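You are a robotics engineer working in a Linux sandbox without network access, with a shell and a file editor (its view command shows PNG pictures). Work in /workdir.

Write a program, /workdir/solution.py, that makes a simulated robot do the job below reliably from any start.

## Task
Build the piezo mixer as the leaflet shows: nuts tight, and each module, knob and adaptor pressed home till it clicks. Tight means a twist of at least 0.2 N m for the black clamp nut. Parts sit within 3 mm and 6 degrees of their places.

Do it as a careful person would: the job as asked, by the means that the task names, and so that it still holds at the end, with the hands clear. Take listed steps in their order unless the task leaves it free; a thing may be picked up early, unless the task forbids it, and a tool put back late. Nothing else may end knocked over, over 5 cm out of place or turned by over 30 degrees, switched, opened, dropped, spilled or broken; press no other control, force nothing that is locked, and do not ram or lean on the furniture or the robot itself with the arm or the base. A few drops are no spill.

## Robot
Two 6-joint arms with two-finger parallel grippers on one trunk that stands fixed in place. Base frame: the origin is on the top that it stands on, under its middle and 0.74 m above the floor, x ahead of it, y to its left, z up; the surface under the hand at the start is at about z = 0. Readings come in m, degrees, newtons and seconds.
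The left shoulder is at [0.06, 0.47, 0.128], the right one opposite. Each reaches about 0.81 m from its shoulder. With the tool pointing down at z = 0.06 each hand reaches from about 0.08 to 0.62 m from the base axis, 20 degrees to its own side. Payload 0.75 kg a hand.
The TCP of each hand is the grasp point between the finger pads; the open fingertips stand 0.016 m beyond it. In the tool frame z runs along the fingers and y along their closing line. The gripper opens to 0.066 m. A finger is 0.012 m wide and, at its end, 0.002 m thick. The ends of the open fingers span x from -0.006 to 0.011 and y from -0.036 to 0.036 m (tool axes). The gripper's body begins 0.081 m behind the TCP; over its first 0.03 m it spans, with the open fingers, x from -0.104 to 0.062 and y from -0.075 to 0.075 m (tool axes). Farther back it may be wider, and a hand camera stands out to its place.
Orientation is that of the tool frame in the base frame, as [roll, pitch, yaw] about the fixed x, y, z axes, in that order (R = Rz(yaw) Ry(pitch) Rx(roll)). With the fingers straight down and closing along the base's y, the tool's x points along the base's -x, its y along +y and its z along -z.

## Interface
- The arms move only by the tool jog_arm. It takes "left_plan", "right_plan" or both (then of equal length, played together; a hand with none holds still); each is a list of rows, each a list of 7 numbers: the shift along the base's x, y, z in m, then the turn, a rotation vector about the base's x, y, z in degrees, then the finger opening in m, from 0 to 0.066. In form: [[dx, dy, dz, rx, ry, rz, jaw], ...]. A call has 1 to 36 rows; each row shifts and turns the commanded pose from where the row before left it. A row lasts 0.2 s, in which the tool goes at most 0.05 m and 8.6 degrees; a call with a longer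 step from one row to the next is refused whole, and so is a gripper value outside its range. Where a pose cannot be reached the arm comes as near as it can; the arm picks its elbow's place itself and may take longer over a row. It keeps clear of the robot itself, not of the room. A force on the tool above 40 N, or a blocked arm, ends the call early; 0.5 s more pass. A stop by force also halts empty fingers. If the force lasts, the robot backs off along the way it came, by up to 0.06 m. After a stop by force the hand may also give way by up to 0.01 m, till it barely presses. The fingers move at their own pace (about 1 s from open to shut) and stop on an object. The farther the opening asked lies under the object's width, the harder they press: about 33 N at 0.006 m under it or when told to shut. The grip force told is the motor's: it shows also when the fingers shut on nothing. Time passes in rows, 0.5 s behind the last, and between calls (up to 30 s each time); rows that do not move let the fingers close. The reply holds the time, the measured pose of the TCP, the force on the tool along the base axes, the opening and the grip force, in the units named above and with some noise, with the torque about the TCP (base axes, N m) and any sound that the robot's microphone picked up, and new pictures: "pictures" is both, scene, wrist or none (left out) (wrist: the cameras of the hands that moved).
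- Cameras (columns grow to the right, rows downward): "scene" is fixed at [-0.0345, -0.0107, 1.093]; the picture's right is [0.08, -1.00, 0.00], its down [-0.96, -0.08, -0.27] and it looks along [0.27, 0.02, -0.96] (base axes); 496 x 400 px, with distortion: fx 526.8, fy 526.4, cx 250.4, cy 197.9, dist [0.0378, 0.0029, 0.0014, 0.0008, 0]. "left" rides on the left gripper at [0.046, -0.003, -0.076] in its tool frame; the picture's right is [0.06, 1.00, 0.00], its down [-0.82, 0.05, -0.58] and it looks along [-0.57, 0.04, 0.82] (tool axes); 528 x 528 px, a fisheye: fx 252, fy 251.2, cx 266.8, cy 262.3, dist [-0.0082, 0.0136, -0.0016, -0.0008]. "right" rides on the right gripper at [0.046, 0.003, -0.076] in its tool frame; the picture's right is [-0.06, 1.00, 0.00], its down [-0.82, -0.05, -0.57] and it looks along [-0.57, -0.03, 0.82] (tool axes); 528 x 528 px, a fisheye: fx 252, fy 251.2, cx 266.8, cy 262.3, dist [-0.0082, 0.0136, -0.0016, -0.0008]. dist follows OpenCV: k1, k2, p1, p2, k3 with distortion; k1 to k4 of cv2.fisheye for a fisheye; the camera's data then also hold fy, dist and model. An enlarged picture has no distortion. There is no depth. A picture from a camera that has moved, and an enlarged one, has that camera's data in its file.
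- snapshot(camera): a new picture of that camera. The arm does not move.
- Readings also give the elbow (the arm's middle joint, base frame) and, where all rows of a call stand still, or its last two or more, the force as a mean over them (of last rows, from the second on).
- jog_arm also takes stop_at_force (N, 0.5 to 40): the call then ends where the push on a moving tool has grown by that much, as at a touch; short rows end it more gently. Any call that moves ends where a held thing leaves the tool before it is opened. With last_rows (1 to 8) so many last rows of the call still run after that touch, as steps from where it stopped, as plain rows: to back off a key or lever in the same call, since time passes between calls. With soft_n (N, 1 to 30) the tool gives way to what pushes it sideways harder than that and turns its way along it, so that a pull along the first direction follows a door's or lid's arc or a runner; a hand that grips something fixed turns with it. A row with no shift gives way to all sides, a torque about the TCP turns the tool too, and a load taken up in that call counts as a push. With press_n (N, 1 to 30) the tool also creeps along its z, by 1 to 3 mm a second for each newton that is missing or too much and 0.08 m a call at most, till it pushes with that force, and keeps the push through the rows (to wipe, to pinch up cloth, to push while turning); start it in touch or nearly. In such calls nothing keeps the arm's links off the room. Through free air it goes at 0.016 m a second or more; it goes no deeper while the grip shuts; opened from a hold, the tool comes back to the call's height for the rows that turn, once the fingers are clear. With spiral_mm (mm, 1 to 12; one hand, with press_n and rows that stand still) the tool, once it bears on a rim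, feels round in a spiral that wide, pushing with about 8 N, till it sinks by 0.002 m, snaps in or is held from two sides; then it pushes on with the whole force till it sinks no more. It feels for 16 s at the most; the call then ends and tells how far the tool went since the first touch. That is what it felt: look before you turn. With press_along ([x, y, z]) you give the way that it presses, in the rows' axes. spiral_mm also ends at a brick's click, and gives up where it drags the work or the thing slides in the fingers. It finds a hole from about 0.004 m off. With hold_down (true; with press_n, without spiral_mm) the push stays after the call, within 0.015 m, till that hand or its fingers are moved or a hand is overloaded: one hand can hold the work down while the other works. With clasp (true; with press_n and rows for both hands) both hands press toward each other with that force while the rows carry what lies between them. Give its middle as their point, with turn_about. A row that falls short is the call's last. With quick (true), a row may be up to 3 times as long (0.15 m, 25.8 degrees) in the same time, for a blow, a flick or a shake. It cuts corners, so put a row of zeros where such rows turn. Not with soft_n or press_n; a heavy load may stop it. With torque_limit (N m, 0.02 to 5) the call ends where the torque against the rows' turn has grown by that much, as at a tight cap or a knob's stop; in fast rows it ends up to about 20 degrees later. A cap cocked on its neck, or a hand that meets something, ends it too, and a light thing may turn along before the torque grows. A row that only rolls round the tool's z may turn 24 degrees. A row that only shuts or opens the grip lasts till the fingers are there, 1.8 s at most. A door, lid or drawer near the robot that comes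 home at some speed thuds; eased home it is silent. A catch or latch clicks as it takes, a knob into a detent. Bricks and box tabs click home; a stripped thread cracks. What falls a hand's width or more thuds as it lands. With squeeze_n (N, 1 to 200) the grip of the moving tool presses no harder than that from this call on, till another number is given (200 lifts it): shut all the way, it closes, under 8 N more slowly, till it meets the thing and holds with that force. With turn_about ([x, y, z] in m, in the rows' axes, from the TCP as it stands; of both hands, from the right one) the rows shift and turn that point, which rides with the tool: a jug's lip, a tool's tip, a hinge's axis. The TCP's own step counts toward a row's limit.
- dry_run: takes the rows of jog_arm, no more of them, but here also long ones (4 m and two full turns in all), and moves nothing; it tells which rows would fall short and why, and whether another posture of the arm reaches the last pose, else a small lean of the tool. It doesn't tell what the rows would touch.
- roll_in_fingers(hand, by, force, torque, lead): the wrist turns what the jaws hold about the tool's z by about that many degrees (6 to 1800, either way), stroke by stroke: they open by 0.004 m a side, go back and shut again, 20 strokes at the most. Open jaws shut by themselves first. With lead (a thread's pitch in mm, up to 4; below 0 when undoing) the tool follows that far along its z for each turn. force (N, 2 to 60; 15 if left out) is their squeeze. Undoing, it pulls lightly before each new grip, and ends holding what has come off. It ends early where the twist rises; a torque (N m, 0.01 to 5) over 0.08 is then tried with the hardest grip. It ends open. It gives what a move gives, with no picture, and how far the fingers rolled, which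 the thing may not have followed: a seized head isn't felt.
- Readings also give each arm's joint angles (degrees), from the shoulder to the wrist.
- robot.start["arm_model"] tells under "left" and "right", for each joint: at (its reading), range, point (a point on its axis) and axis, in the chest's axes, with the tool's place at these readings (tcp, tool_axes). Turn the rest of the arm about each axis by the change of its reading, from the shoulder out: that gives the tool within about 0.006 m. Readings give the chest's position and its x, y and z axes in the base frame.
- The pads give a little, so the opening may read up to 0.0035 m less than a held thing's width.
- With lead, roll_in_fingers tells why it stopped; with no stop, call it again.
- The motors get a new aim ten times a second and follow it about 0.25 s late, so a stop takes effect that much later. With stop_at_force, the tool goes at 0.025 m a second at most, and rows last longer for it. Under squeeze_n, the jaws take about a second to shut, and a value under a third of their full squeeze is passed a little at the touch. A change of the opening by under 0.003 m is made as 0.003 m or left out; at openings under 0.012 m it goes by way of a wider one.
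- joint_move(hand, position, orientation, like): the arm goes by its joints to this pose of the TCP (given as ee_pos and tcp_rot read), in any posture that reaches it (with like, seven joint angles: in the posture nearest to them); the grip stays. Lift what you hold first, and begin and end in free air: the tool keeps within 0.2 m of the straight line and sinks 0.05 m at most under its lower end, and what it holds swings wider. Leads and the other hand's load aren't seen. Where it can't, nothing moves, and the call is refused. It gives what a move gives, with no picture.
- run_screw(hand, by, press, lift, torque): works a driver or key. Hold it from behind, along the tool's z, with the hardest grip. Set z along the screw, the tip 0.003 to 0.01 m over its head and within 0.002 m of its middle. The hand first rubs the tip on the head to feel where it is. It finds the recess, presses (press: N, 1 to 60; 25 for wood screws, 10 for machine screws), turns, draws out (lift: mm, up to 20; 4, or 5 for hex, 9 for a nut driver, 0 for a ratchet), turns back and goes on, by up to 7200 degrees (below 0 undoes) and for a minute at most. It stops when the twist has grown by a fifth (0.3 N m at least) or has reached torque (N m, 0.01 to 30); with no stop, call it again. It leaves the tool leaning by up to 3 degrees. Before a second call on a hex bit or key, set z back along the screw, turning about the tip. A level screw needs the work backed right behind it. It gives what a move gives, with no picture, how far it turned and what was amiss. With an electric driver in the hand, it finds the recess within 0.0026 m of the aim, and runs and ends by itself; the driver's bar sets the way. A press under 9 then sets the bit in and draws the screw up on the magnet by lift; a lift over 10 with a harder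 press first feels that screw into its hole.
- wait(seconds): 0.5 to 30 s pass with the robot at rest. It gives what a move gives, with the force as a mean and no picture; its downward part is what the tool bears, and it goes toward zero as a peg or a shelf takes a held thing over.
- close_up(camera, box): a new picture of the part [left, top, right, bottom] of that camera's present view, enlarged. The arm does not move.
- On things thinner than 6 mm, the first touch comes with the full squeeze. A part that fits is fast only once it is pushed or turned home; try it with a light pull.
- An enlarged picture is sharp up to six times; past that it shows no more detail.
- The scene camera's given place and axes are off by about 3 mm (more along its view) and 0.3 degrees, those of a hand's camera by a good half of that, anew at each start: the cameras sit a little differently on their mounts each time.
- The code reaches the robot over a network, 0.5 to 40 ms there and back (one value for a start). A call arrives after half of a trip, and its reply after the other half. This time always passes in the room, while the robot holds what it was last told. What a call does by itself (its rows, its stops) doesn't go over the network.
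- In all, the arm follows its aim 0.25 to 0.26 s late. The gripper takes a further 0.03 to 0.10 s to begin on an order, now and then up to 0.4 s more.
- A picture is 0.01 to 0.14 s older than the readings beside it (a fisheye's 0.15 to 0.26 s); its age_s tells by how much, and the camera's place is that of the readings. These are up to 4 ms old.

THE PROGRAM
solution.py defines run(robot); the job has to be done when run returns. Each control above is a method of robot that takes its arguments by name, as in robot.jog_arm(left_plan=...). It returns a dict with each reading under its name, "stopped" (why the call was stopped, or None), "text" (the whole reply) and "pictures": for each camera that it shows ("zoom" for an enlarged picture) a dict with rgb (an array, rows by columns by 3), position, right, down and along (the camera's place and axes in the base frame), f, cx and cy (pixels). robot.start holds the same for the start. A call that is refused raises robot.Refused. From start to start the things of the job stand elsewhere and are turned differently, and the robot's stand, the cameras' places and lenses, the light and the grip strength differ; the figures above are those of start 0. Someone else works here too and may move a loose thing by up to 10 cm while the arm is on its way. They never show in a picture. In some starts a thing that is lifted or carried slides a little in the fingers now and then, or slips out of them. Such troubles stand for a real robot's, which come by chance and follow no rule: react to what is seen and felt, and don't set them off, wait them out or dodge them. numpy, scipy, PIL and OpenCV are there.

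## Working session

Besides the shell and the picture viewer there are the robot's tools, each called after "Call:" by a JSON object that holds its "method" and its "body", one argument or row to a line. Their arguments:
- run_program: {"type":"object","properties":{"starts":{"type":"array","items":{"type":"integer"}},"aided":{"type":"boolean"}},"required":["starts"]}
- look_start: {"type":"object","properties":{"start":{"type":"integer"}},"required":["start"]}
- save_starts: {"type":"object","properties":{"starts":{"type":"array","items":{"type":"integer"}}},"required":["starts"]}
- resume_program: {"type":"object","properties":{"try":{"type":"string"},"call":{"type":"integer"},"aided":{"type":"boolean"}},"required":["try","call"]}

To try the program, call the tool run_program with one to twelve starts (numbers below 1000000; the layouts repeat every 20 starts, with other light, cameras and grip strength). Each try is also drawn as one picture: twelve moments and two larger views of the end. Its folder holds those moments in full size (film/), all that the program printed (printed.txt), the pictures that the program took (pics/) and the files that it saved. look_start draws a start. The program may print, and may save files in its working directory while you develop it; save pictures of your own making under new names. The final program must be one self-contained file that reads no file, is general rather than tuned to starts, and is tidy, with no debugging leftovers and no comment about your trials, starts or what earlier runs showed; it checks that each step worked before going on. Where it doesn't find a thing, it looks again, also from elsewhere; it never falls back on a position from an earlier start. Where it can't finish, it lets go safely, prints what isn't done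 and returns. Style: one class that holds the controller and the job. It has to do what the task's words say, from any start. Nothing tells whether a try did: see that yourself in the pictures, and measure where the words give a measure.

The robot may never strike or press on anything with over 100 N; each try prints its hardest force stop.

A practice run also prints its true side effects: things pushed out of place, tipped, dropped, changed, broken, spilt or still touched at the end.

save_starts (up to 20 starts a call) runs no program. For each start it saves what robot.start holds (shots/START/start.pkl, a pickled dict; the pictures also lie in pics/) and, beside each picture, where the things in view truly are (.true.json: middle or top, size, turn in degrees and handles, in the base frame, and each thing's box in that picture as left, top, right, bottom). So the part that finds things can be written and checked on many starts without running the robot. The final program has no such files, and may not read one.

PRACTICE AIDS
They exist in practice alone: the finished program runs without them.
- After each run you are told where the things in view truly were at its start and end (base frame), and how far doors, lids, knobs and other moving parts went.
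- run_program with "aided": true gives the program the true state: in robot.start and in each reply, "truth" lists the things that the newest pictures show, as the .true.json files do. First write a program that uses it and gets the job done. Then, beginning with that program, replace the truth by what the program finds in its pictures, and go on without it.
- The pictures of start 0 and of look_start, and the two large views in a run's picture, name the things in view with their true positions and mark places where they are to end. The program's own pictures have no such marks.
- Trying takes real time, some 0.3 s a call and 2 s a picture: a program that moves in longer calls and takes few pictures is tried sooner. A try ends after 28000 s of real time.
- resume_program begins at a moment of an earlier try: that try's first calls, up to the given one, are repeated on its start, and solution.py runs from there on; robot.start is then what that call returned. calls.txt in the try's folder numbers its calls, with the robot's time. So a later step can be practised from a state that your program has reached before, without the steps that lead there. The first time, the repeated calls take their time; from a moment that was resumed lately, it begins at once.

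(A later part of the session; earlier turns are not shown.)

```bash
cd /workdir; cat src/see.py
```

```text
from ctl import *
#--
class Seeing(Control):

    # ------------------------------------------------------------ finding the parts

    def ground(self, start, direction):
        """Where a ray first meets the table or something fixed on it."""
        fixed = [(self.built, self.console), (MAT, self.mat)]
        hits = [cast(solid, carry(inverse(frame), start), direction[None] @ frame[:3, :3]).min()
                for solid, frame in fixed]
        return start + direction * min(*hits, start[2] / max(-direction[2], 1e-3))

    def in_the_way(self, view, at, but=None):
        """The things around a point that may hide what lies there."""
        return view.others + [(solid, frame) for solid, frame in self.things(but) if solid is not MAT
                              and distance(solid, carry(inverse(frame), [at]))[0] < 90]

    def identify(self, view, at, kind, reach):
        """The best fit of a part of some kind, however it lies, near a point."""
        others = self.in_the_way(view, at)
        floors = {round(self.ground(at + (dx, dy, 100), -Z)[2]) for dx in (-6, 6) for dy in (-6, 6)}
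        lies = [shifted(lie, (*at[:2], floor)) for floor in {min(floors), max(floors)} for lie in kind.lies]
        rough = self.search(view, kind.rough, lies, reach, [60, 60, 4, 12, 12, 12], others, 8)
        if not rough.share:
            return rough
        start = knob_way_up(view, rough.pose) if kind is KNOB else rough.pose
        return fit_edges([(view, others)], kind.shape, start, [5, 5, 3, 8, 8, 8], (4, 3, 2, 2))

    def note_colour(self, part, view, frame):
        if part.kind.painted:
            others = self.in_the_way(view, frame[:3, 3], part)
            tint = tint_of(painted_pixels(view, part.kind.shape, frame, part.kind.painted, others))
            part.tint = np.maximum(part.tint, tint)

    def add_part(self, kind, fit):
        """Enter a part that was seen, unless a better find takes up its place."""
        middle = carry(fit.pose, [kind.shape.middle])
        rivals = [part for part in self.parts if distance(part.kind.shape, carry(inverse(part.pose), middle))[0] < 2
                  or distance(kind.shape, carry(inverse(fit.pose) @ part.pose, [part.kind.shape.middle]))[0] < 2]
        part = SimpleNamespace(kind=kind, pose=fit.pose, score=fit.score, tint=np.zeros(4),
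                               width=0, misses=0, pushes=0, fast=False)
        if all(rival.score < fit.score for rival in rivals):
            self.parts = [other for other in self.parts if not any(other is rival for rival in rivals)] + [part]
        return part

    def nearest_arm(self, at):
        return min(self.arms.values(), key=lambda arm: np.linalg.norm(at - arm.shoulder) + 80 * arm.parked)

    def looks_at(self, at, radius):
        """Close pictures of a place from one side after another."""
        arm = self.nearest_arm(at)
        if arm.jaw < OPEN:
            self.set_jaw(arm, OPEN)
        for turn in np.roll((40, -40, -120, 120, 0, 180), -self.setbacks):
            if self.view_from_above(arm, at, 190, wrapped(heading(at - arm.shoulder) + turn), ahead=18):
                yield self.picture(arm, at + radius * np.array([X, -X, Y, -Y]), 1.0)

    def examine(self, at, kinds):
        """Find out what lies near a point. A part counts if its shape fits the pictures from two sides."""
        looks = self.looks_at(at + 10 * Z, 10 + 1.3 * max(kind.shape.radius for kind in kinds))
        views, finds = [], []
        for view in itertools.islice(looks, 2):
            views.append(view)
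            fits = [(kind, self.identify(view, at, kind, 6 + 0.75 * kind.shape.radius)) for kind in kinds]
            self.log('look', view, max(fits, key=lambda f: f[1].score)[1], fits, at)
            finds += [(kind, fit) for kind, fit in fits if fit.share > 0.52]
            if not finds:
                return
        verdicts = []
        for kind, fit in finds:
            fits = [fit]
            for view in views + views[::-1][1:]:
                fits.append(self.refine([view], kind.shape, fits[-1].pose, [2, 2, 2, 4, 4, 4], 3))
            shares, score = [fit.share for fit in fits[-2:]], fits[-2].score + fits[-1].score
            self.log('both', None, kind.name, np.round(shares, 2), [round(fit.score) for fit in fits[-2:]], fits[-1].pose[:3, 3], round(fits[-1].pose[2, 2], 2))
            if len(views) == 2 and min(shares) > 0.55 and np.mean(shares) > 0.66 and score > 3.5 * kind.shape.radius:
                verdicts.append((score, kind, fits[-2:]))
        if verdicts:
            score, kind, fits = max(verdicts, key=lambda verdict: verdict[0])
            part = self.add_part(kind, SimpleNamespace(pose=max(fits, key=lambda fit: fit.score).pose, score=score))
            for view, fit in zip(views, fits[::-1]):
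                self.note_colour(part, view, fit.pose)
                self.log('found', view, fit, part)

    def sights(self, view, on_console=False):
        """The places in a picture from above that show something not accounted for."""
        skip = (MAT, LEAFLET, self.built) if on_console else (MAT, LEAFLET)
        unknown = lambda: free_mask(view, [thing for thing in self.things() if not any(thing[0] is s for s in skip)], 10)
        free = free_mask(view, view.others, 2) * free_mask(view, [(LEAFLET, self.leaflet)], 15)
        corners = corner_map(view, free * unknown(), 5)
        for _ in range(40):
            row, column = np.unravel_index(corners.argmax(), corners.shape)
            if corners[row, column] < 0.13:
                break
            cv2.circle(corners, (int(column), int(row)), 10, 0, -1)
            ray = view.pose[:3, :3] @ rays(view, (column, row))[0]
            at = self.ground(view.pose[:3, 3], ray)
            if (-90 < at[0] < 680 and abs(at[1]) < 550 and angle_between(ray, -Z) < 42
                    and all(np.linalg.norm(at - other) > 14 for other in self.examined)):
                self.examined.append(at)
                yield at
                corners *= unknown()

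    def find_long(self, solid, guess):
        """Look for the bar or the rack at a pose, and then all around it."""
        arm = self.nearest_arm(guess[:3, 3])
        for away, reach, turn in ((250, 25, 6), (300, 110, 30)):
            self.view_from_above(arm, guess[:3, 3], away, ahead=10)
            view = self.picture(arm, carry(guess, solid.edges[:, :3]), 1.2) if reach < 30 else self.picture(arm)
            fit = self.search(view, solid, [guess @ pose(turn=yaw * Z) for yaw in range(-turn, turn + 1, 3)], reach,
                              [reach, reach, 1.5, 0.5, 0.5, 4], [(self.built, self.console)])
            self.log('middle', view, fit, solid)
            if self.sure(fit, 0.6 if solid is BAR.shape else 0.5):
                return fit
        return NO_FIT

    def find_bar(self):
        fit = self.find_long(BAR.shape, self.console @ pose((124, 0, -17.5)))
        if fit.share:
            self.add_part(BAR, fit)

    def find_rack(self):
        """Find the rack; the adaptors that are known to stand in it go with it."""
        fit = self.find_long(RACK, self.rack)
        if fit.share:
            for part in self.parts:
                if part.kind is ADAPTOR and distance(RACK, carry(inverse(self.rack), [part.pose[:3, 3]]))[0] < 4:
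                    part.pose = fit.pose @ inverse(self.rack) @ part.pose
            self.rack = fit.pose

    def stations(self, wide):
        """The places over which the cameras are held to search the table, and by which hand."""
        far = self.mat[0, 3] + 150
        rows = [(x, 280) for x in np.linspace(far, 80, 3)]
        if wide:
            rows = [(x, y) for x in np.linspace(40, far + 60, 4) for y in (110, 400)]
        return [(arm, np.array([x, y * arm.sign, 10])) for arm in self.arms.values() for x, y in rows]

    def survey(self):
        views = []
        for arm in self.arms.values():
            self.calibrate(arm)
            views += [self.picture(arm) for other, place in self.stations(False)
                      if other is arm and self.view_from_above(arm, place, 330)]
        self.rack = self.console @ pose((-125, 0, -7.5))
        for y in RACK_HOLES:
            self.add_part(ADAPTOR, SimpleNamespace(pose=self.rack @ pose(y * Y), score=0))
        self.find_rack()
        self.find_bar()
        fit = fit_edges([(view, view.others) for view in views], LEAFLET, self.leaflet, [12, 15, 1, 0.3, 3, 2],
                        np.geomspace(22, 2, 9))
        self.leaflet = fit.pose
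        for view in views: self.log('leaflet', view, fit)
        for view in views[::-1]:
            for at in self.sights(view):
                self.examine(at, (MODULE, KNOB, NUT))

    def look_into(self, kind, socket):
        """Enter the part that stands in a seat or in the rack, if there is one."""
        for view in itertools.islice(self.looks_at(socket[:3, 3] + 15 * Z, 10 + 1.3 * kind.shape.radius), 2):
            fit = self.fit_in_socket([view], kind, socket)
            self.log('socket', view, fit, SimpleNamespace(kind=kind, pose=socket, tint=np.zeros(4)))
            if self.sure(fit, 0.65):
                return self.note_colour(self.add_part(kind, fit), view, fit.pose)

    def hunt(self, kind):
        """Search until each empty seat of a kind has its part, beginning where one went missing."""
        near = (self.console[:3, 3] if self.last_seen is None else self.last_seen) * (1, 1, 0) + 10 * Z
        self.last_seen, self.examined = None, []
        sockets = [self.console @ seat for seat in self.unfilled[kind.name].values()]
        if kind is BAR:
            self.find_bar()
        if kind is ADAPTOR:
            self.find_rack()
            sockets += [self.rack @ pose(y * Y) for y in RACK_HOLES]
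        for socket in sorted(sockets, key=lambda socket: np.linalg.norm(socket[:3, 3] - near)):
            close = np.linalg.norm(socket[:2, 3] - near[:2]) < 20 + 40 * self.setbacks
            taken = any(np.linalg.norm((part.pose - socket)[:2, 3]) < 6 for part in self.needed(kind))
            if close and not taken and self.lacking(kind):
                self.look_into(kind, socket)
        kinds = [kind] + [other for other in (MODULE, KNOB, NUT) if other is not kind and self.unfilled[other.name]]
        by_distance = lambda places: sorted(places, key=lambda place: np.linalg.norm(place[1] - near))
        places = [(self.nearest_arm(near), near), *by_distance(self.stations(False)), *by_distance(self.stations(True))]
        for arm, place in places:
            if not self.lacking(kind):
                return
            if self.view_from_above(arm, place, 300, (0, 40, -40)[self.setbacks % 3]):
                self.set_jaw(arm, OPEN)
                view = self.picture(arm)
                self.log('hunt', view, NO_FIT)
                passes = (False, True)[:1 + (np.linalg.norm(place - self.console[:3, 3]) < 220)]
                for at in itertools.chain(*(self.sights(view, on_console) for on_console in passes)):
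                    self.examine(at, kinds)
                    if not self.lacking(kind):
                        return

    # ------------------------------------------------------------ looking closely

    def details(self, arm, kind, frame, margin=1.3):
        """Enlarged pictures of a part; of a long one, its ends and its middle."""
        points = carry(frame, kind.rough.edges[:, :3])
        if kind is not BAR:
            return [self.picture(arm, points, margin)]
        pieces = [points[np.abs(kind.rough.edges[:, 1] - y) < 30] for y in (-100, 0, 100)]
        camera = inverse(arm.pose @ arm.mount)
        return [self.picture(arm, piece, margin) for piece in pieces
                if in_picture(arm.lens, project(arm.lens, carry(camera, piece)), 12).mean() > 0.3]

    def refine(self, views, solid, start, spread, reach, but=None, axes=np.eye(4)):
        """Fit a shape near a pose. Bevels give false fits along the line of sight, so it is tried at three depths."""
        sights = [(view, self.in_the_way(view, start[:3, 3], but)) for view in views]
        ray = carry(start, solid.middle) - views[-1].pose[:3, 3]
        pixels = reach * views[-1].focal[0] / np.linalg.norm(ray)
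        fit = fit_edges(sights, solid, start, spread, np.geomspace(max(pixels, 4), 2.5, 6), start, axes)
        return best_of(fit, *(fit_edges(sights, solid, shifted(fit.pose, depth * unit(ray)), spread, (5, 4, 3, 2.5), start, axes)
                              for depth in (-2, 2)))

    def fit_near(self, views, part):
        """Fit a part that another hand, or this one from elsewhere, may have seen some millimetres off."""
        solid, ray = part.kind.shape, unit(part.pose[:3, 3] - views[-1].pose[:3, 3])
        fit = self.refine(views, solid, part.pose, [4, 4, 3, 3, 3, 5], 5, part)
        starts = [shifted(part.pose, fit.pose[:3, 3] - part.pose[:3, 3] + depth * ray) for depth in (-8, -4, 4, 8)]
        fit = best_of(fit, *(self.refine(views, solid, start, [3, 3, 3, 3, 3, 5], 2.5, part) for start in starts))
        return self.refine(views, solid, fit.pose, [1, 1, 0.7, 0.7, 0.7, 1], 1, part)

    def fit_in_socket(self, views, kind, socket, but=None):
        """Fit a part that stands in its seat or in the rack, however deep."""
        return best_of(*(self.refine(views, kind.shape, socket @ pose(height * Z), [0.8, 0.8, 3, 1.5, 1.5, 1], 2, but)
                         for height in np.arange(-4, kind.entry, 4)))

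    def fit_held(self, views, part, tool):
        """Fit a held part where it was in the fingers, or where it may have slid or swung between their pads."""
        solid, pads, down = part.kind.shape, tool @ pose(10 * Z), unit(tool[2, :3] * (-1, 0, -1))
        still = best_of(*(self.refine(views, solid, shifted(part.pose, side * tool[:3, 1]), [1, 0.7, 1, 0.4, 1, 0.4], 1.5,
                                      part, tool) for side in (0, -1.3, 1.3)))
        starts = [pads @ pose(slide * down, swing * Y) @ inverse(pads) @ still.pose
                  for slide, swing in ((0, 0), (3, 0), (6, 0), (9, 0), (3, 8), (3, -8))]
        slid = best_of(*(self.refine(views, solid, start, [4, 0.7, 4, 0.5, 8, 0.5], 2.5, part, tool) for start in starts))
        self.log('held', views[-1], slid if slid.score > 1.15 * still.score else still, part, still, slid)
        return slid if slid.score > 1.15 * still.score else still

    def check_hold(self, arm):
        """Learn how a held part sits in the fingers; tells how far it has slid, or None if it is not to be seen."""
        part = arm.held
        views = self.details(arm, part.kind, part.pose, 1.25)
        fit = self.fit_held(views, part, arm.pose)
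        if not self.sure(fit, 0.5):
            return None
        change = offset(part.pose, fit.pose)
        part.pose, arm.hold = fit.pose, inverse(fit.pose) @ arm.pose
        self.note_colour(part, views[-1], part.pose)
        return np.abs(change).max()

    def check_console(self, arm, seat):
        """Learn where the console stands as this hand sees it from here."""
        at = carry(self.console, seat[:3, 3] * (1, 1, 0))
        view = self.picture(arm, at + [(x, y, 0) for x in (-50, 50) for y in (-50, 50)], 1.0)
        around, start = moved(self.built, -seat[:3, 3]), self.console @ seat
        fit = fit_edges([(view, view.others + self.loose())], around, start, [3, 3, 1.5, 0.3, 0.3, 1])
        if fit.share < 0.6:
            wider = self.search(view, around, [start @ pose(turn=yaw * Z) for yaw in (0, -3, 3)], 20,
                                [15, 15, 1.5, 0.3, 0.3, 3], self.loose())
            fit = wider if wider.score > 1.2 * fit.score else fit
        self.log('console', view, fit, around, start)
        if not self.sure(fit, 0.45):
            self.console = self.find_console(arm)
            raise Setback("the console was not where it had been")
        self.console = fit.pose @ inverse(seat)
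```

```bash
cd /workdir; cat src/arm.py src/parts.py
```

```text
from geo import *
#--
# ---------------------------------------------------------------- arms

STIFFNESS = np.array([3.15, 4.9, 6.9, 1.09, 3.4, 0.6])     # N m for each degree that a joint is held back
FINEST = np.array([0.08, 0.2, 0.12, 0.15, 0.15, 0.2])      # joint steps too small to be worth turning back for
RUN_UP = np.array([0.3, -0.7, -0.8, -0.6, 1.2, 0.4])       # joint steps back to where a fine move sets out from
STRIDE = np.array([2, 2, 1.5, 1, 1, 1]) / 6.5              # rows of a call for each degree of a joint
OPEN, SPARES = 66.0, (14, 10, 7)                          # the jaws' widest, and their play around a part
APPROACH, LIFT = 45.0, 50.0                               # a part is neared along the fingers and lifted straight up


def read_pose(reply, side):
    turn = Rotation.from_euler("xyz", reply[side + "_tcp_rot"], degrees=True).as_matrix()
    return pose(1000 * np.array(reply[side + "_ee_pos"]), turn)


def arm_of(start, side):
    """The build and the state of one arm."""
    model = start["arm_model"][side]
    points = 1000 * np.array(model["point"])
    upper, ranges = points[3] - points[1], np.delete(np.array(model["range"]), 2, axis=0)
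    lens = view_of(start["pictures"][side])
    read = read_pose(start, side)
    out = np.cross(model["axis"][1], Z)
    arm = SimpleNamespace(
        side=side, sign=1 if side == "left" else -1,
        shoulder=points[1] + 1000 * np.array(start["chest position"]),
        lengths=np.linalg.norm([upper, points[5] - points[3], 1000 * np.array(model["tcp"]) - points[5]], axis=1),
        crook=np.degrees(np.arctan2(upper @ out, upper[2])) - model["at"][1],
        low=np.maximum(ranges[:, 0] + 6, [-180, -180, 20, -120, 18, -180]), high=ranges[:, 1] - 6,
        lens=lens, mount=inverse(read) @ lens.pose,
        error=np.zeros(12), fixes=[], read=read, pose=read,
        jaw=OPEN, gap=OPEN, force=np.zeros(3), twist=0.0, held=None, hold=None, parked=False)
    rebase(arm)
    return arm


def rebase(arm):
    """Take the commanded pose to be the one that holds the arm where it is."""
    arm.aim, arm.meant, arm.way, arm.bias = arm.read, joints(arm, arm.read), np.zeros(6), np.zeros(6)
    arm.bias = shortfall(command(arm), arm.read)


def links(arm, q):
    """The frames at the shoulder, the elbow, the wrist and the TCP for joint angles q."""
    shoulder = pose(arm.shoulder, q[0] * Z)
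    elbow = shoulder @ pose(turn=(q[1] + arm.crook) * Y) @ pose(arm.lengths[0] * Z, (q[2] - arm.crook) * Y)
    wrist = elbow @ pose(arm.lengths[1] * Z, q[3] * Z)
    return shoulder, elbow, wrist, wrist @ pose(turn=q[4] * Y) @ pose(arm.lengths[2] * Z, q[5] * Z)


def joints(arm, tool):
    """Joint angles for a pose of the TCP, or an array of poses; beyond its reach the arm is taken as stretched."""
    upper, fore, hand = arm.lengths
    x, y, z = np.moveaxis(tool[..., :3, 3] - hand * tool[..., :3, 2] - arm.shoulder, -1, 0)
    swing = np.arctan2(y, x)
    bend = np.arccos(np.clip((x * x + y * y + z * z - upper ** 2 - fore ** 2) / (2 * upper * fore), -1, 1))
    lean = np.arctan2(np.hypot(x, y), z) - np.arctan2(fore * np.sin(bend), upper + fore * np.cos(bend))
    tx, ty, up = np.moveaxis(tool[..., :3, :3], (-2, -1), (0, 1))
    out, side = np.cos(swing) * tx + np.sin(swing) * ty, np.cos(swing) * ty - np.sin(swing) * tx
    down = np.cos(lean + bend) * out - np.sin(lean + bend) * up
    ahead = np.sin(lean + bend) * out + np.cos(lean + bend) * up
    wrist = np.arctan2(side[2], down[2]), np.arccos(np.clip(ahead[2], -1, 1)), np.arctan2(ahead[1], -ahead[0])
    return np.degrees(np.stack([swing, lean, bend, *wrist], axis=-1)) + arm.crook * np.array([0, -1, 1, 0, 0, 0])


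def command(arm, lead=0):
    """The commanded pose under which the soft joints come to the angles that they are meant to have.

    They sag under the arm's weight, and friction holds each one back from the way that it last went.
    """
    upper, fore = np.sin(np.radians(arm.meant[1] + np.array([arm.crook, arm.meant[2]])))
    weight = upper + 0.55 * fore
    sag = np.array([0, 0.2 + 1.05 * weight, 0.7 * fore - 0.3, 0, 0, 0])
    friction = np.array([0.15, 0.48 + 0.62 * weight, 0.4, 0.13, 0.16, 0.13])
    return shifted(links(arm, arm.meant - sag + arm.way * friction + lead)[3] @ pose(turn=arm.bias[3:]), arm.bias[:3])


def shortfall(have, want):
    """What a pose lacks of another: a shift along the base's axes and a turn about its own."""
    return np.r_[(want - have)[:3, 3], offset(have, want)[3:]]


def intended(arm):
    """Where the TCP would truly be if the joints had done as they were meant to."""
    return links(arm, arm.meant + arm.error[:6])[3]


def leverage(arm, q, point):
    """The joints' torques (N m) for each newton along x, y and z at a point that rides with the tool."""
    local = carry(inverse(links(arm, q)[3]), point)
    return np.array([carry(links(arm, q + nudge)[3], local) - point for nudge in 0.01 * np.eye(6)]) / np.radians(10)


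def true_pose(arm, read, error):
    return links(arm, joints(arm, read) + error[:6])[3]


def true_camera(arm, read, camera, error):
    """Where a hand's camera truly is, given the joints' offsets and the error of its mount."""
    return true_pose(arm, read, error) @ pose(error[6:9], error[9:]) @ inverse(read) @ camera


def slack(arm, tool):
    """How far, in degrees, the joints stay inside their working range at a pose; negative if out of it."""
    q = joints(arm, tool)
    return np.minimum(q - arm.low, arm.high - q).min(axis=-1)


def tilt_of(tool):
    """How far the fingers are from pointing straight down."""
    return np.degrees(np.arccos(np.clip(-tool[..., 2, 2], -1, 1)))


def strain(arm, tools):
    """How awkward it is to work at each of some poses, coming and going included; infinite if out of reach."""
    least = np.min([slack(arm, t) for t in (tools, tools @ pose(-APPROACH * Z), pose(LIFT * Z) @ tools)], axis=0)
    cost = (np.maximum(15 - least, 0) / 5) ** 2 + (tilt_of(tools) / 40) ** 2 + (joints(arm, tools)[..., 5] / 150) ** 2
    return np.where((least > 1) & (tilt_of(tools) < 56) & (np.abs(tools[..., 2, 1]) < 0.7), cost, np.inf)


def cramp_of(room):
    """How awkward it is to work with so little room."""
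    return np.where(room > -3, (np.maximum(7 - room, 0) / 2.5) ** 2 + 25 * np.maximum(-room, 0), np.inf)


def hand_pose(at, yaw=0.0, lean=0.0):
    """Fingers down at a point. At yaw 0 they close along y; lean turns them about their closing line."""
    return pose(at, yaw * Z) @ pose(turn=(180 + lean) * Y)


def between(start, end, pace, swing):
    """Poses on the straight way from one to another, at most a pace and a swing apart."""
    way = shortfall(start, end)
    count = int(max(np.linalg.norm(way[:3]) / pace, np.linalg.norm(way[3:]) / swing)) + 1
    return [shifted(start @ pose(turn=t * way[3:]), t * way[:3]) for t in np.arange(1, count + 1) / count]
from arm import *
#--
# ---------------------------------------------------------------- the kit
# x points away from the robot. The console's, the rack's and the bar's origins lie on their tops,
# a module's under its plate, a knob's and a nut's at the bottom, an adaptor's at the foot of its body.

COLOURS = ("red", "yellow", "green", "blue", "white")
SLOTS = (72, 36, 0, -36, -72)
JACKS = [(-54, y) for y in SLOTS[:4]]
STUDS = [(56, 106), (56, -106)]
RACK_HOLES = (66, 22, -22, -66)


def console_shape(step):
    return shape(
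        step, boxes=[(-75, 75, -122, 122, -35, 0)],
        rods=[(*jack, 7.5, 0, 2) for jack in JACKS]
        + [(*stud, *rod) for stud in STUDS for rod in ((7, 0, 3.3), (3, 3.3, 31))],
        frames=[frame for y in SLOTS for frame in ((-12.6, 52.6, y - 12.6, y + 12.6, 0),
                                                   (-34, -27, y - 13, y + 13, 0.3))],
        rings=[(*jack, 4.7, 2) for jack in JACKS] + [(*stud, 2, 32.5) for stud in STUDS])


def module_shape(step):
    return shape(step, boxes=[(-32, 32, -12, 12, -24.4, 0), (-42, 43, -17, 17, 0, 2.5), (-1.8, 21.8, -6, 6, 2.5, 18)],
                 rods=[(-25, 0, 5, 2.5, 4.3), (-25, 0, 3, 4.3, 13.9)], frames=[(-30, 30, -10, 10, -26.4)],
                 rings=[(-25, 0, 2, 14.9)])


def knob_shape(step):
    return shape(step, rods=[(0, 0, 9.5, 0, 16.6), (0, 0, 8.3, 17.8, 17.85)], rings=[(0, 0, 9.5, 10.4), (0, 0, 3.1, 0)])


def nut_shape(step):
    return shape(step, rods=[(0, 0, 12.65, 3.5, 14), (0, 0, 7, 0, 3.5)], rings=[(0, 0, 3.5, 14)])


def bar_shape(step):
    return shape(step, boxes=[(-7, 7, -118, 118, -12, 0)], rings=[(0, y, 4, 0) for _, y in STUDS])


def adaptor_shape(step):
    return shape(step, rods=[(0, 0, 3.17, -25, 0), (0, 0, 6.9, 0, 25.7), (0, 0, 4.1, 25.7, 34)], rings=[(0, 0, 1.7, 34)])


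def rack_shape(step):
    return shape(step, boxes=[(-12, 12, -82, 82, -28, 0)])


def finger_shape(gap):
    """Both fingers in the tool's frame, as stairs of boxes."""
    boxes = []
    for low, high in ((8, 16), (-2, 8), (-14, -2), (-30, -14), (-48, -30), (-75, -48)):
        back = 16 - (low + high) / 2
        wide, thick = 5.5 + 0.3 * back, min(2 + 0.33 * back, 21)
        boxes += [(2 - wide, 2 + wide, *sorted((side * gap / 2, side * (gap / 2 + thick))), low, high)
                  for side in (-1, 1)]
    return shape(12, boxes=boxes)


@functools.lru_cache
def hand_balls(gap):
    """The hand's surface as balls in the tool's frame; they swell with the distance from the fingertips."""
    corners = lambda x0, x1, y0, y1, z: [(x, y, z) for x in (x0, x1) for y in (y0, y1)]
    slices = []
    for back in (0, 3, 6, 9, 13, 17, 22, 28, 35, 43, 52, 62, 74, 88):
        wide, thick = 5.3 + 0.3 * back, min(2 + 0.33 * back, 21)
        slices += [(2.5 - wide, 2.5 + wide, side * gap / 2, side * (gap / 2 + thick), 16 - back) for side in (-1, 1)]
    for *sides, z0, z1 in ((-32, 32, -75, 75, -110, -75), (32, 62, -22, 22, -115, -70),
                           (-106, -32, -25, 25, -140, -92), (-45, 45, -45, 45, -240, -110)):
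        slices += [(*sides, z) for z in np.linspace(z0, z1, 2 + (z1 - z0) // 25)]
    points = np.vstack([np.vstack([corners(*s), frame_points(*s, 3.5 + (16 - s[4]) / 9)[:, :3]]) for s in slices])
    return np.column_stack([points, np.clip(0.07 * (6 - points[:, 2]), 0, 10)])


MAT_TOP, CONSOLE_TOP = 9.0, 44.5
CONSOLE, RACK = console_shape(2), rack_shape(3)
MAT = shape(10, boxes=[(-160, 160, -340, 340, -MAT_TOP, 0)])
LEAFLET = shape(8, boxes=[(0, 3, -210, 210, 0, 297)])
WALLS = shape(200, boxes=[(370, 600, -900, 900, 0, 900), (305, 600, -900, 900, 330, 440),  # from the mat; with the sill
                          (-900, 600, -900, -640, 0, 900)])
POLE = shape(50, rods=[(0, 0, 50, 0, 90), (0, 0, 25, 90, 800)])
ARM_BASE = shape(50, rods=[(0, 0, 100, 0, 20), (0, 0, 70, 20, 130)])


HUES = unit(np.array([(1, -0.05), (0.1, -1), (-0.9, -0.43), (-0.62, 0.78)]))  # as log(R / G) and log(B / G)
PALEST = np.array([0.2, 0.2, 0.2, 0.33])                                      # below these a part is white


def tint_of(colours):
    """How strongly some pixels show red, yellow, green and blue; glare may have bleached most of them."""
    if len(colours) < 30:
        return np.zeros(4)
    chroma = np.log((colours[:, [0, 2]] + 8) / (colours[:, [1]] + 8))
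    return np.percentile(chroma @ HUES.T - np.abs(chroma @ (HUES[:, ::-1] * (1, -1)).T), 75, axis=0)


def colour_of(tint):
    return COLOURS[np.argmax(np.r_[tint - PALEST, 0])]


def knob_way_up(view, frame):
    """A knob's pose, turned over if the end that faces the camera calls for it: only the bottom has a hole."""
    local = inverse(view.pose) @ frame
    facing = -unit(carry(local, (0, 0, 9))) @ local[:3, 2]
    light = [np.median(sample(view.soft, project(view, carry(local, ring_points(0, 0, r, 17.85 * (facing > 0), 1)[:, :3])))
                       .sum(axis=1)) for r in (1.5, 5.5)]
    if abs(facing) > 0.35 and (light[0] < 0.85 * light[1]) == (facing > 0):
        return frame @ pose(17.85 * Z, 180 * X)
    return frame


def resting(solid, turn):
    """The pose of a shape that lies on the origin, turned by a rotation vector."""
    frame = pose(turn=turn)
    return shifted(frame, -carry(frame, solid.middle) * (1, 1, 0) - carry(frame, solid.edges[:, :3])[:, 2].min() * Z)


def grips(at, yaws, leans, depth, width):
    """Poses of the TCP in a part's frame, with the fingertips a depth beyond a point and the width they meet."""
    return [(hand_pose(at, yaw, sign * lean) @ pose((-2.5, 0, depth - 16)), width)
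            for yaw in yaws for lean in leans for sign in ((1, -1) if lean else (1,))]


def kind_of(name, make, step, symmetry, tilts, rests, holds, seats, entry, painted=()):
    """All that is known of one kind of part.

    symmetry: turning it by this angle about its z changes nothing. tilts: how it may be found lying.
    rests: how it may be set down. entry: its height over the seat when it first meets the console.
    painted: the pieces of its shape that show its colour.
    """
    solid = make(step)

    def lying(tilts, step):
        yaws = lambda tilt: range(0, 360 if tilt % 180 else max(symmetry, step), step)
        return [pose(turn=yaw * Z) @ resting(solid, tilt * X) for tilt in tilts for yaw in yaws(tilt)]

    widths, holds = [width for _, width in holds], np.array([hold for hold, _ in holds])
    rests, spins = np.array(lying(rests, 30)), np.array([pose(turn=spin * Z) for spin in range(0, 360, symmetry)])
    return SimpleNamespace(
        name=name, shape=solid, rough=make(3 * step), round=symmetry < 20, painted=painted,
        spins=spins,
        lies=lying(tilts, 20 if solid.radius < 30 else 10 if solid.radius < 80 else 4), rests=rests,
        holds=holds, widths=widths,
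        seats={label: pose(at) for label, at in seats.items()}, entry=entry)


MODULE = kind_of(
    "module", module_shape, 1.5, 360, (0, 78, -78), (0, 78, -78),
    grips((10, 0, 11.5), (0, 180), (0, 10, 20), 6.5, 12)
    + grips((10, 0, 11.5), (90, -90), (0, 15, 33, 39, 45, 58, 72), 5.5, 23.6)
    + [(pose((10, 0, -4.2), side * 90 * X) @ hold, width)
       for side in (1, -1) for hold, width in grips((0, 0, 0), (0, 180), (0, 15, 30), 4, 44.4)],
    {colour: (20, y, 0) for colour, y in zip(COLOURS, SLOTS)}, 26.4, painted=(1, 2))
BAR = kind_of(
    "locking bar", bar_shape, 2, 180, (0,), (0,),
    [hold for y in (0, 18, -18) for hold in grips((0, y, -4), (90,), (0, 10, 20, 30), 4, 14)],
    {"only": (56, 0, 15)}, 29.5)
NUT = kind_of(
    "clamp nut", nut_shape, 0.8, 15, (0, 30), (0,),
    grips((-2, 0, 10), (0,), (0, 15, 30, 45), 4.5, 25.6),
    {side: (*stud, 15) for side, stud in zip(("left", "right"), STUDS)}, 17.5)
KNOB = kind_of(
    "knob", knob_shape, 0.7, 15, (0, 90, 180), (0, 90),
    grips((0, 0, 10), (0,), (0, 10, 20, 40, 45, 50, 70, 90, 135, 160), 4.5, 19),
    {colour: (-5, y, 5) for colour, y in zip(COLOURS, SLOTS)}, 9.9, painted=(0, 1))
ADAPTOR = kind_of(
    "adaptor", adaptor_shape, 0.8, 15, (90,), (90,),
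    grips((0, 0, 17), (0,), (0, 10, 20, 40, 45, 50, 90), 4, 13.8),
    {f"IN {n + 1}": (*jack, 2) for n, jack in enumerate(JACKS)}, 26)
PUSH, TWIST = 33, 0.35  # the most with which a part is pressed home (N), and a nut's torque (N m)
STEPS = (MODULE, BAR, NUT, KNOB, ADAPTOR)
```

```bash
cd /workdir; cat t_run.py harness.py solution.py tmp/lg.sh tmp/ed.py tmp/ck.py m.py
```

```text
import sys; sys.path.insert(0,'/workdir')
from harness import *
import job, parts, glob, os, time, traceback
from job import *
NAMES={n:v for n,v in vars(parts).items() if isinstance(v,SimpleNamespace)}
for n,k in list(NAMES.items()):
    if hasattr(k,'rough'): NAMES[n+'.shape']=k.shape; NAMES[n+'.rough']=k.rough
IDS={id(v):n for n,v in NAMES.items()}
class Pk(pickle.Pickler):
    def persistent_id(s,o): return IDS.get(id(o)) if isinstance(o,SimpleNamespace) else None
class Un(pickle.Unpickler):
    def persistent_load(s,n): return NAMES[n]
def nm(p): return f"{colour_of(p.tint) if p.kind.painted else ''} {p.kind.name}".strip()
def ps(F): return f"{np.round(F[:3,3],1)} tilt {angle_between(F[:3,2],Z):.0f} yaw {heading(F[:3,0]):.0f}"
class Stop(Exception): pass
class D(Job):
    stop_after=None; keep=[]
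    def ck(s):
        r=s.robot; s.robot=None
        for a in s.arms.values(): a.lens.soft=None; a.lens.rgb=None; a.lens.ridges={}
        with open(f"ck_{r.lastn}_{r.last['t']:.1f}.pkl",'wb') as f: Pk(f).dump((r.lastn,s.__dict__))
        s.robot=r; print(f'== checkpoint {r.lastn} t={r.last["t"]:.0f} cpu={time.process_time():.0f}')
    def step(s,kind):
        if s.unfilled[kind.name]: super().step(kind)
        if kind.name==s.stop_after: raise Stop()
    def take(s,kind):
        if s.robot.last: s.ck()
        return super().take(kind)
    def deliver(s,arm):
        if s.robot.last: s.ck()
        return super().deliver(arm)
    def survey(s):
        if s.console is None: s._survey()
        if s.stop_after=='survey': s.ck(); raise Stop()
    def _survey(s):
        if s.console is None:
            Job.survey(s)
            print('console',ps(s.console))
            for p in s.parts: print('  ',nm(p),ps(p.pose),round(p.score),p.tint)
    def log(s,tag,view,x,*r):
        n=s.robot.n; p=r[0] if r and hasattr(r[0],'kind') else None; t=f'[{n}] {tag}'
        if view is not None:
            solid=p.kind.shape if p else {'cal':s.built,'leaflet':LEAFLET}.get(tag)
            if tag=='console': solid=r[0]
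            if tag=='middle': solid=r[0]
            if tag=='look': solid=[k for k,f in r[0] if f is x][0].shape
            count[0]=n
            if tag in('leaflet','found'): s.k=getattr(s,'k',0)+1; tag0=tag; tag=f'{tag}{s.k:02d}'
            show(view,[(solid,x.pose,view.others)] if x.share else [],f'{tag} {n} {x.share:.2f}')
            if tag in KEEP:
                v=SimpleNamespace(**{**vars(view),'soft':None,'ridges':{}})
                with open(f'view_{n:04d}_{tag}.pkl','wb') as f: Pk(f).dump(dict(view=v,fit=x,part=p,console=s.console,built=s.built,parts=s.parts,mat=s.mat,extra=r[1:]))
            if tag=='cal': return
            if tag=='look': print(t,np.round(r[1]),' '.join(f'{k.name[:4]} {f.share:.2f}/{f.score:.0f}' for k,f in r[0]),ps(x.pose) if x.share else ''); return
            if tag=='console': print(t,f'{x.share:.2f}',offset(r[1],x.pose)); return
            print(t,nm(p) if p else '',f'{x.share:.2f}/{x.score:.0f}',ps(x.pose) if x.share else '','d',offset(p.pose,x.pose) if p and x.share and 'found' not in tag else '',*[f'{e.share:.2f}/{e.score:.0f}' if hasattr(e,'share') else e for e in r[1:]])
        elif tag in QUIET: pass
        elif tag=='move': print(t,nm(p),x.arm.side,f'w{x.width} tilt {tilt_of(p.pose@x.hold):.0f}->{tilt_of(x.goal@x.hold):.0f} cost {x.cost:.0f}',x.seat or ps(x.goal))
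        elif tag=='press': print(t,r[1],'F',r[0].force,'in console',np.round(carry(inverse(s.console),(r[0].pose@inverse(r[0].hold))[:3,3]),1),brief(x)[:300])
        else: print(t,x,*[f'F {e.force} gap {e.gap:.1f}' if hasattr(e,'gap') else e for e in r])
QUIET=('travel','settle','lower','push')
KEEP=('inspect','near','held','seated','look')
def run(robot,cls=D):
    t=robot.start['t']
    if t>0.5:
        st=os.getcwd().split('_')[-1]; f=min(sorted(glob.glob(f'/workdir/runs/*_{st}/ck_[0-9]*_*.pkl'))[::-1],key=lambda f:round(abs(float(f.split('_')[-1][:-4])-t)/2)); print(t); n,d=Un(open(f,'rb')).load(); print('loaded',f)
        c=cls.__new__(cls); c.__dict__.update(d); c.robot=Tap(robot,n)
    else: c=cls(Tap(robot))
    out=sys.stdout; sys.stdout=open('log.txt','w',buffering=1)
    try: c.run()
    except Stop: pass
    except Exception: traceback.print_exc(file=sys.stdout)
    sys.stdout=out
    L=open('log.txt').read().split('\n'); print('\n'.join([l[:150] for l in L if l.startswith(('Trying','Giving','Traceback','Not done'))][:12]))
    print('end calls',c.robot.n,'cpu',round(time.process_time()),'left',{k:list(v) for k,v in c.unfilled.items() if v})
import sys; sys.path.insert(0,'/workdir/src')
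import pickle, re, numpy as np, cv2
from geo import *
np.set_printoptions(precision=2,suppress=True,linewidth=200)
class Tap:
    def __init__(s,robot,n=0): s._r=robot; s.n=n; s.start=robot.start; s.Refused=robot.Refused; s.loud=False; s.last=None; s.lastn=-1
    def __getattr__(s,name):
        f=getattr(s._r,name)
        def g(**k):
            r=f(**k); s.n+=1; s.last=r if 't' in r else s.last; s.lastn=s.n if 't' in r else s.lastn
            if s.loud and name!='close_up' or r.get('stopped') or 'heard' in r['text'] or 'out of reach' in r['text']: print(f'[{s.n}]',name,{a:b for a,b in k.items() if 'plan' not in a},brief(r))
            return r
        return g
def brief(r):
    return ' | '.join(l for l in r['text'].split('\n') if not re.match(r'(left|right)(_| joints allow)|chest|t:|pictures|truth',l))[:700]
def save(c,name):
    r=c.robot; c.robot=None; pickle.dump((r.n,c),open(f'ck_{name}.pkl','wb')); c.robot=r; print('checkpoint',name,r.n)
def load(robot,path,cls):
    n,c=pickle.load(open('/workdir/runs/'+path,'rb')); c.__class__=cls; c.robot=Tap(robot,n); return c
def truth(robot,name):
    t=robot.start['truth']; t=t if isinstance(t,list) else t['things']
    return [x for x in t if name in x['name']]
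count=[0]
def show(view,items,tag=''):
    im=view.rgb.copy(); back=inverse(view.pose)
    for k,(solid,frame,others) in enumerate(items):
        e=visible_edges(view,solid,back@frame,[(s,back@f) for s,f in others])
        if len(e):
            for p in project(view,carry(back@frame,e[:,:3])): cv2.circle(im,tuple(int(round(x*16)) for x in p),14,[(255,0,255),(255,128,0),(0,255,255)][k%3],-1,cv2.LINE_AA,4)
    cv2.putText(im,tag,(30,20),0,0.6,(255,0,255),2)
    cv2.imwrite(f'v{count[0]:04d}_{tag.split()[0] if tag else ""}.jpg',im[...,::-1]); count[0]+=1
import sys; sys.path.insert(0,'/workdir')
from t_run import *
import t_run
class E(D):
    def tighten(self, arm, seat):
        self.lower(arm, 12); self.bear(arm, np.zeros(3))
        part, arm.held = arm.held, None
        stud = self.console @ seat
        J=lambda: joints(arm,arm.read)[5]
        def ready():
            self.set_jaw(arm, 38)
            self.roll(arm, -150 - J())
            tool = stud @ hand_pose((0,0,21), heading(-arm.pose[:3, 0] @ stud[:3, :3]))
            miss = shortfall(arm.pose, tool); print(' back',miss)
            if np.hypot(*miss[:2]) > 1 or abs(miss[2]) > 2: self.settle(arm, tool, 0.6, 3)
            views=self.details(arm,NUT,stud@pose(4*Z),1.4); fit=self.fit_in_socket(views,NUT,stud,part)
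            self.log('nut',views[-1],fit,part,offset(stud,fit.pose),shortfall(arm.pose,tool))
            return tool
        for k in range(10):
            tool=ready()
            self.set_jaw(arm, 0, squeeze_n=15); print(' shut',shortfall(arm.pose, tool)[:3],arm.gap,arm.force,arm.twist,self.robot.last[arm.side+'_grip_force'])
            st=self.roll(arm, 300, 12, torque_limit=0.15)
            print(' rolled',st,round(J(),1),shortfall(arm.pose, tool)[:3],arm.gap,arm.force,arm.twist)
            if st: break
        ready(); self.set_jaw(arm, 0, squeeze_n=200); print(' shut',arm.gap,arm.force,arm.twist,self.robot.last[arm.side+'_grip_force'])
        if arm.side=='right':
            for k in range(22):
                self.roll(arm, 1 if k<12 else 4, 1)
                print('  step',round(joints(arm,arm.aim)[5],2),round(J(),2),arm.twist,arm.force,round(arm.gap,1))
        else:
            for k in range(4):
                st=self.roll(arm, 36, 1, torque_limit=0.35); print('  slow',st,round(joints(arm,arm.aim)[5],2),round(J(),2),arm.twist,arm.force,round(arm.gap,1))
        ready()
        arm.held=part; part.pose=stud; arm.hold=inverse(stud)@arm.pose
        return True
E.stop_after='clamp nut'
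def run(robot): t_run.run(robot,E)
#!/bin/bash
# lg.sh RUN FROM TO [pattern]
awk -v a=$2 -v b=$3 '{ if (match($0,/^\[[0-9]+\]/)) n=substr($0,2,RLENGTH-2)+0; if (n>=a && n<=b) print }' /workdir/runs/$1/log.txt | grep -v "== check\|${5:-zzzz}" | grep -- "${4:-.}" | sed 's/  */ /g; s/\[ /[/g' | cut -c1-${W:-190}
def sub(f,a,b,n=1):
    f='/workdir/src/'+f if '/' not in f else f
    s=open(f).read(); assert s.count(a)>=1,(f,a); open(f,'w').write(s.replace(a,b) if n==0 else s.replace(a,b,n))
def cut(f,a,b,new):
    f='/workdir/src/'+f if '/' not in f else f
    s=open(f).read(); i=s.index(a); j=s.index(b,i) if b else len(s); open(f,'w').write(s[:i]+new+s[j:])
import sys; sys.path.insert(0,'/workdir')
from t_run import *
def ck(run,call):
    f=sorted(glob.glob(f'/workdir/runs/{run}/ck_{call}_*.pkl'))[0]; n,d=Un(open(f,'rb')).load(); c=Job.__new__(Job); c.__dict__.update(d); return c
def vw(run,n,tag='*'):
    return SimpleNamespace(**Un(open(glob.glob(f'/workdir/runs/{run}/view_{n:04d}_{tag}.pkl')[0],'rb')).load())
import sys,glob; sys.path.insert(0,'/workdir')
from dbg import *
d=sorted(glob.glob('/workdir/runs/'+sys.argv[1]+'*'))[-1]
f=[x for a in (sys.argv[2] if len(sys.argv)>2 else 'v*').split(',') for x in sorted(glob.glob(d+'/'+a+'.jpg')+glob.glob(d+'/'+a+'.png'))]
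sl=eval('np.s_['+sys.argv[3]+']') if len(sys.argv)>3 else slice(None)
f=f[sl][:20]; n=min(len(f),4 if len(f)<=12 else 5)
mont([cv2.imread(x)[...,::-1] for x in f],n=n,scale=float(sys.argv[4]) if len(sys.argv)>4 else min(1,3/n))
print([x.split('/')[-1] for x in f])
```

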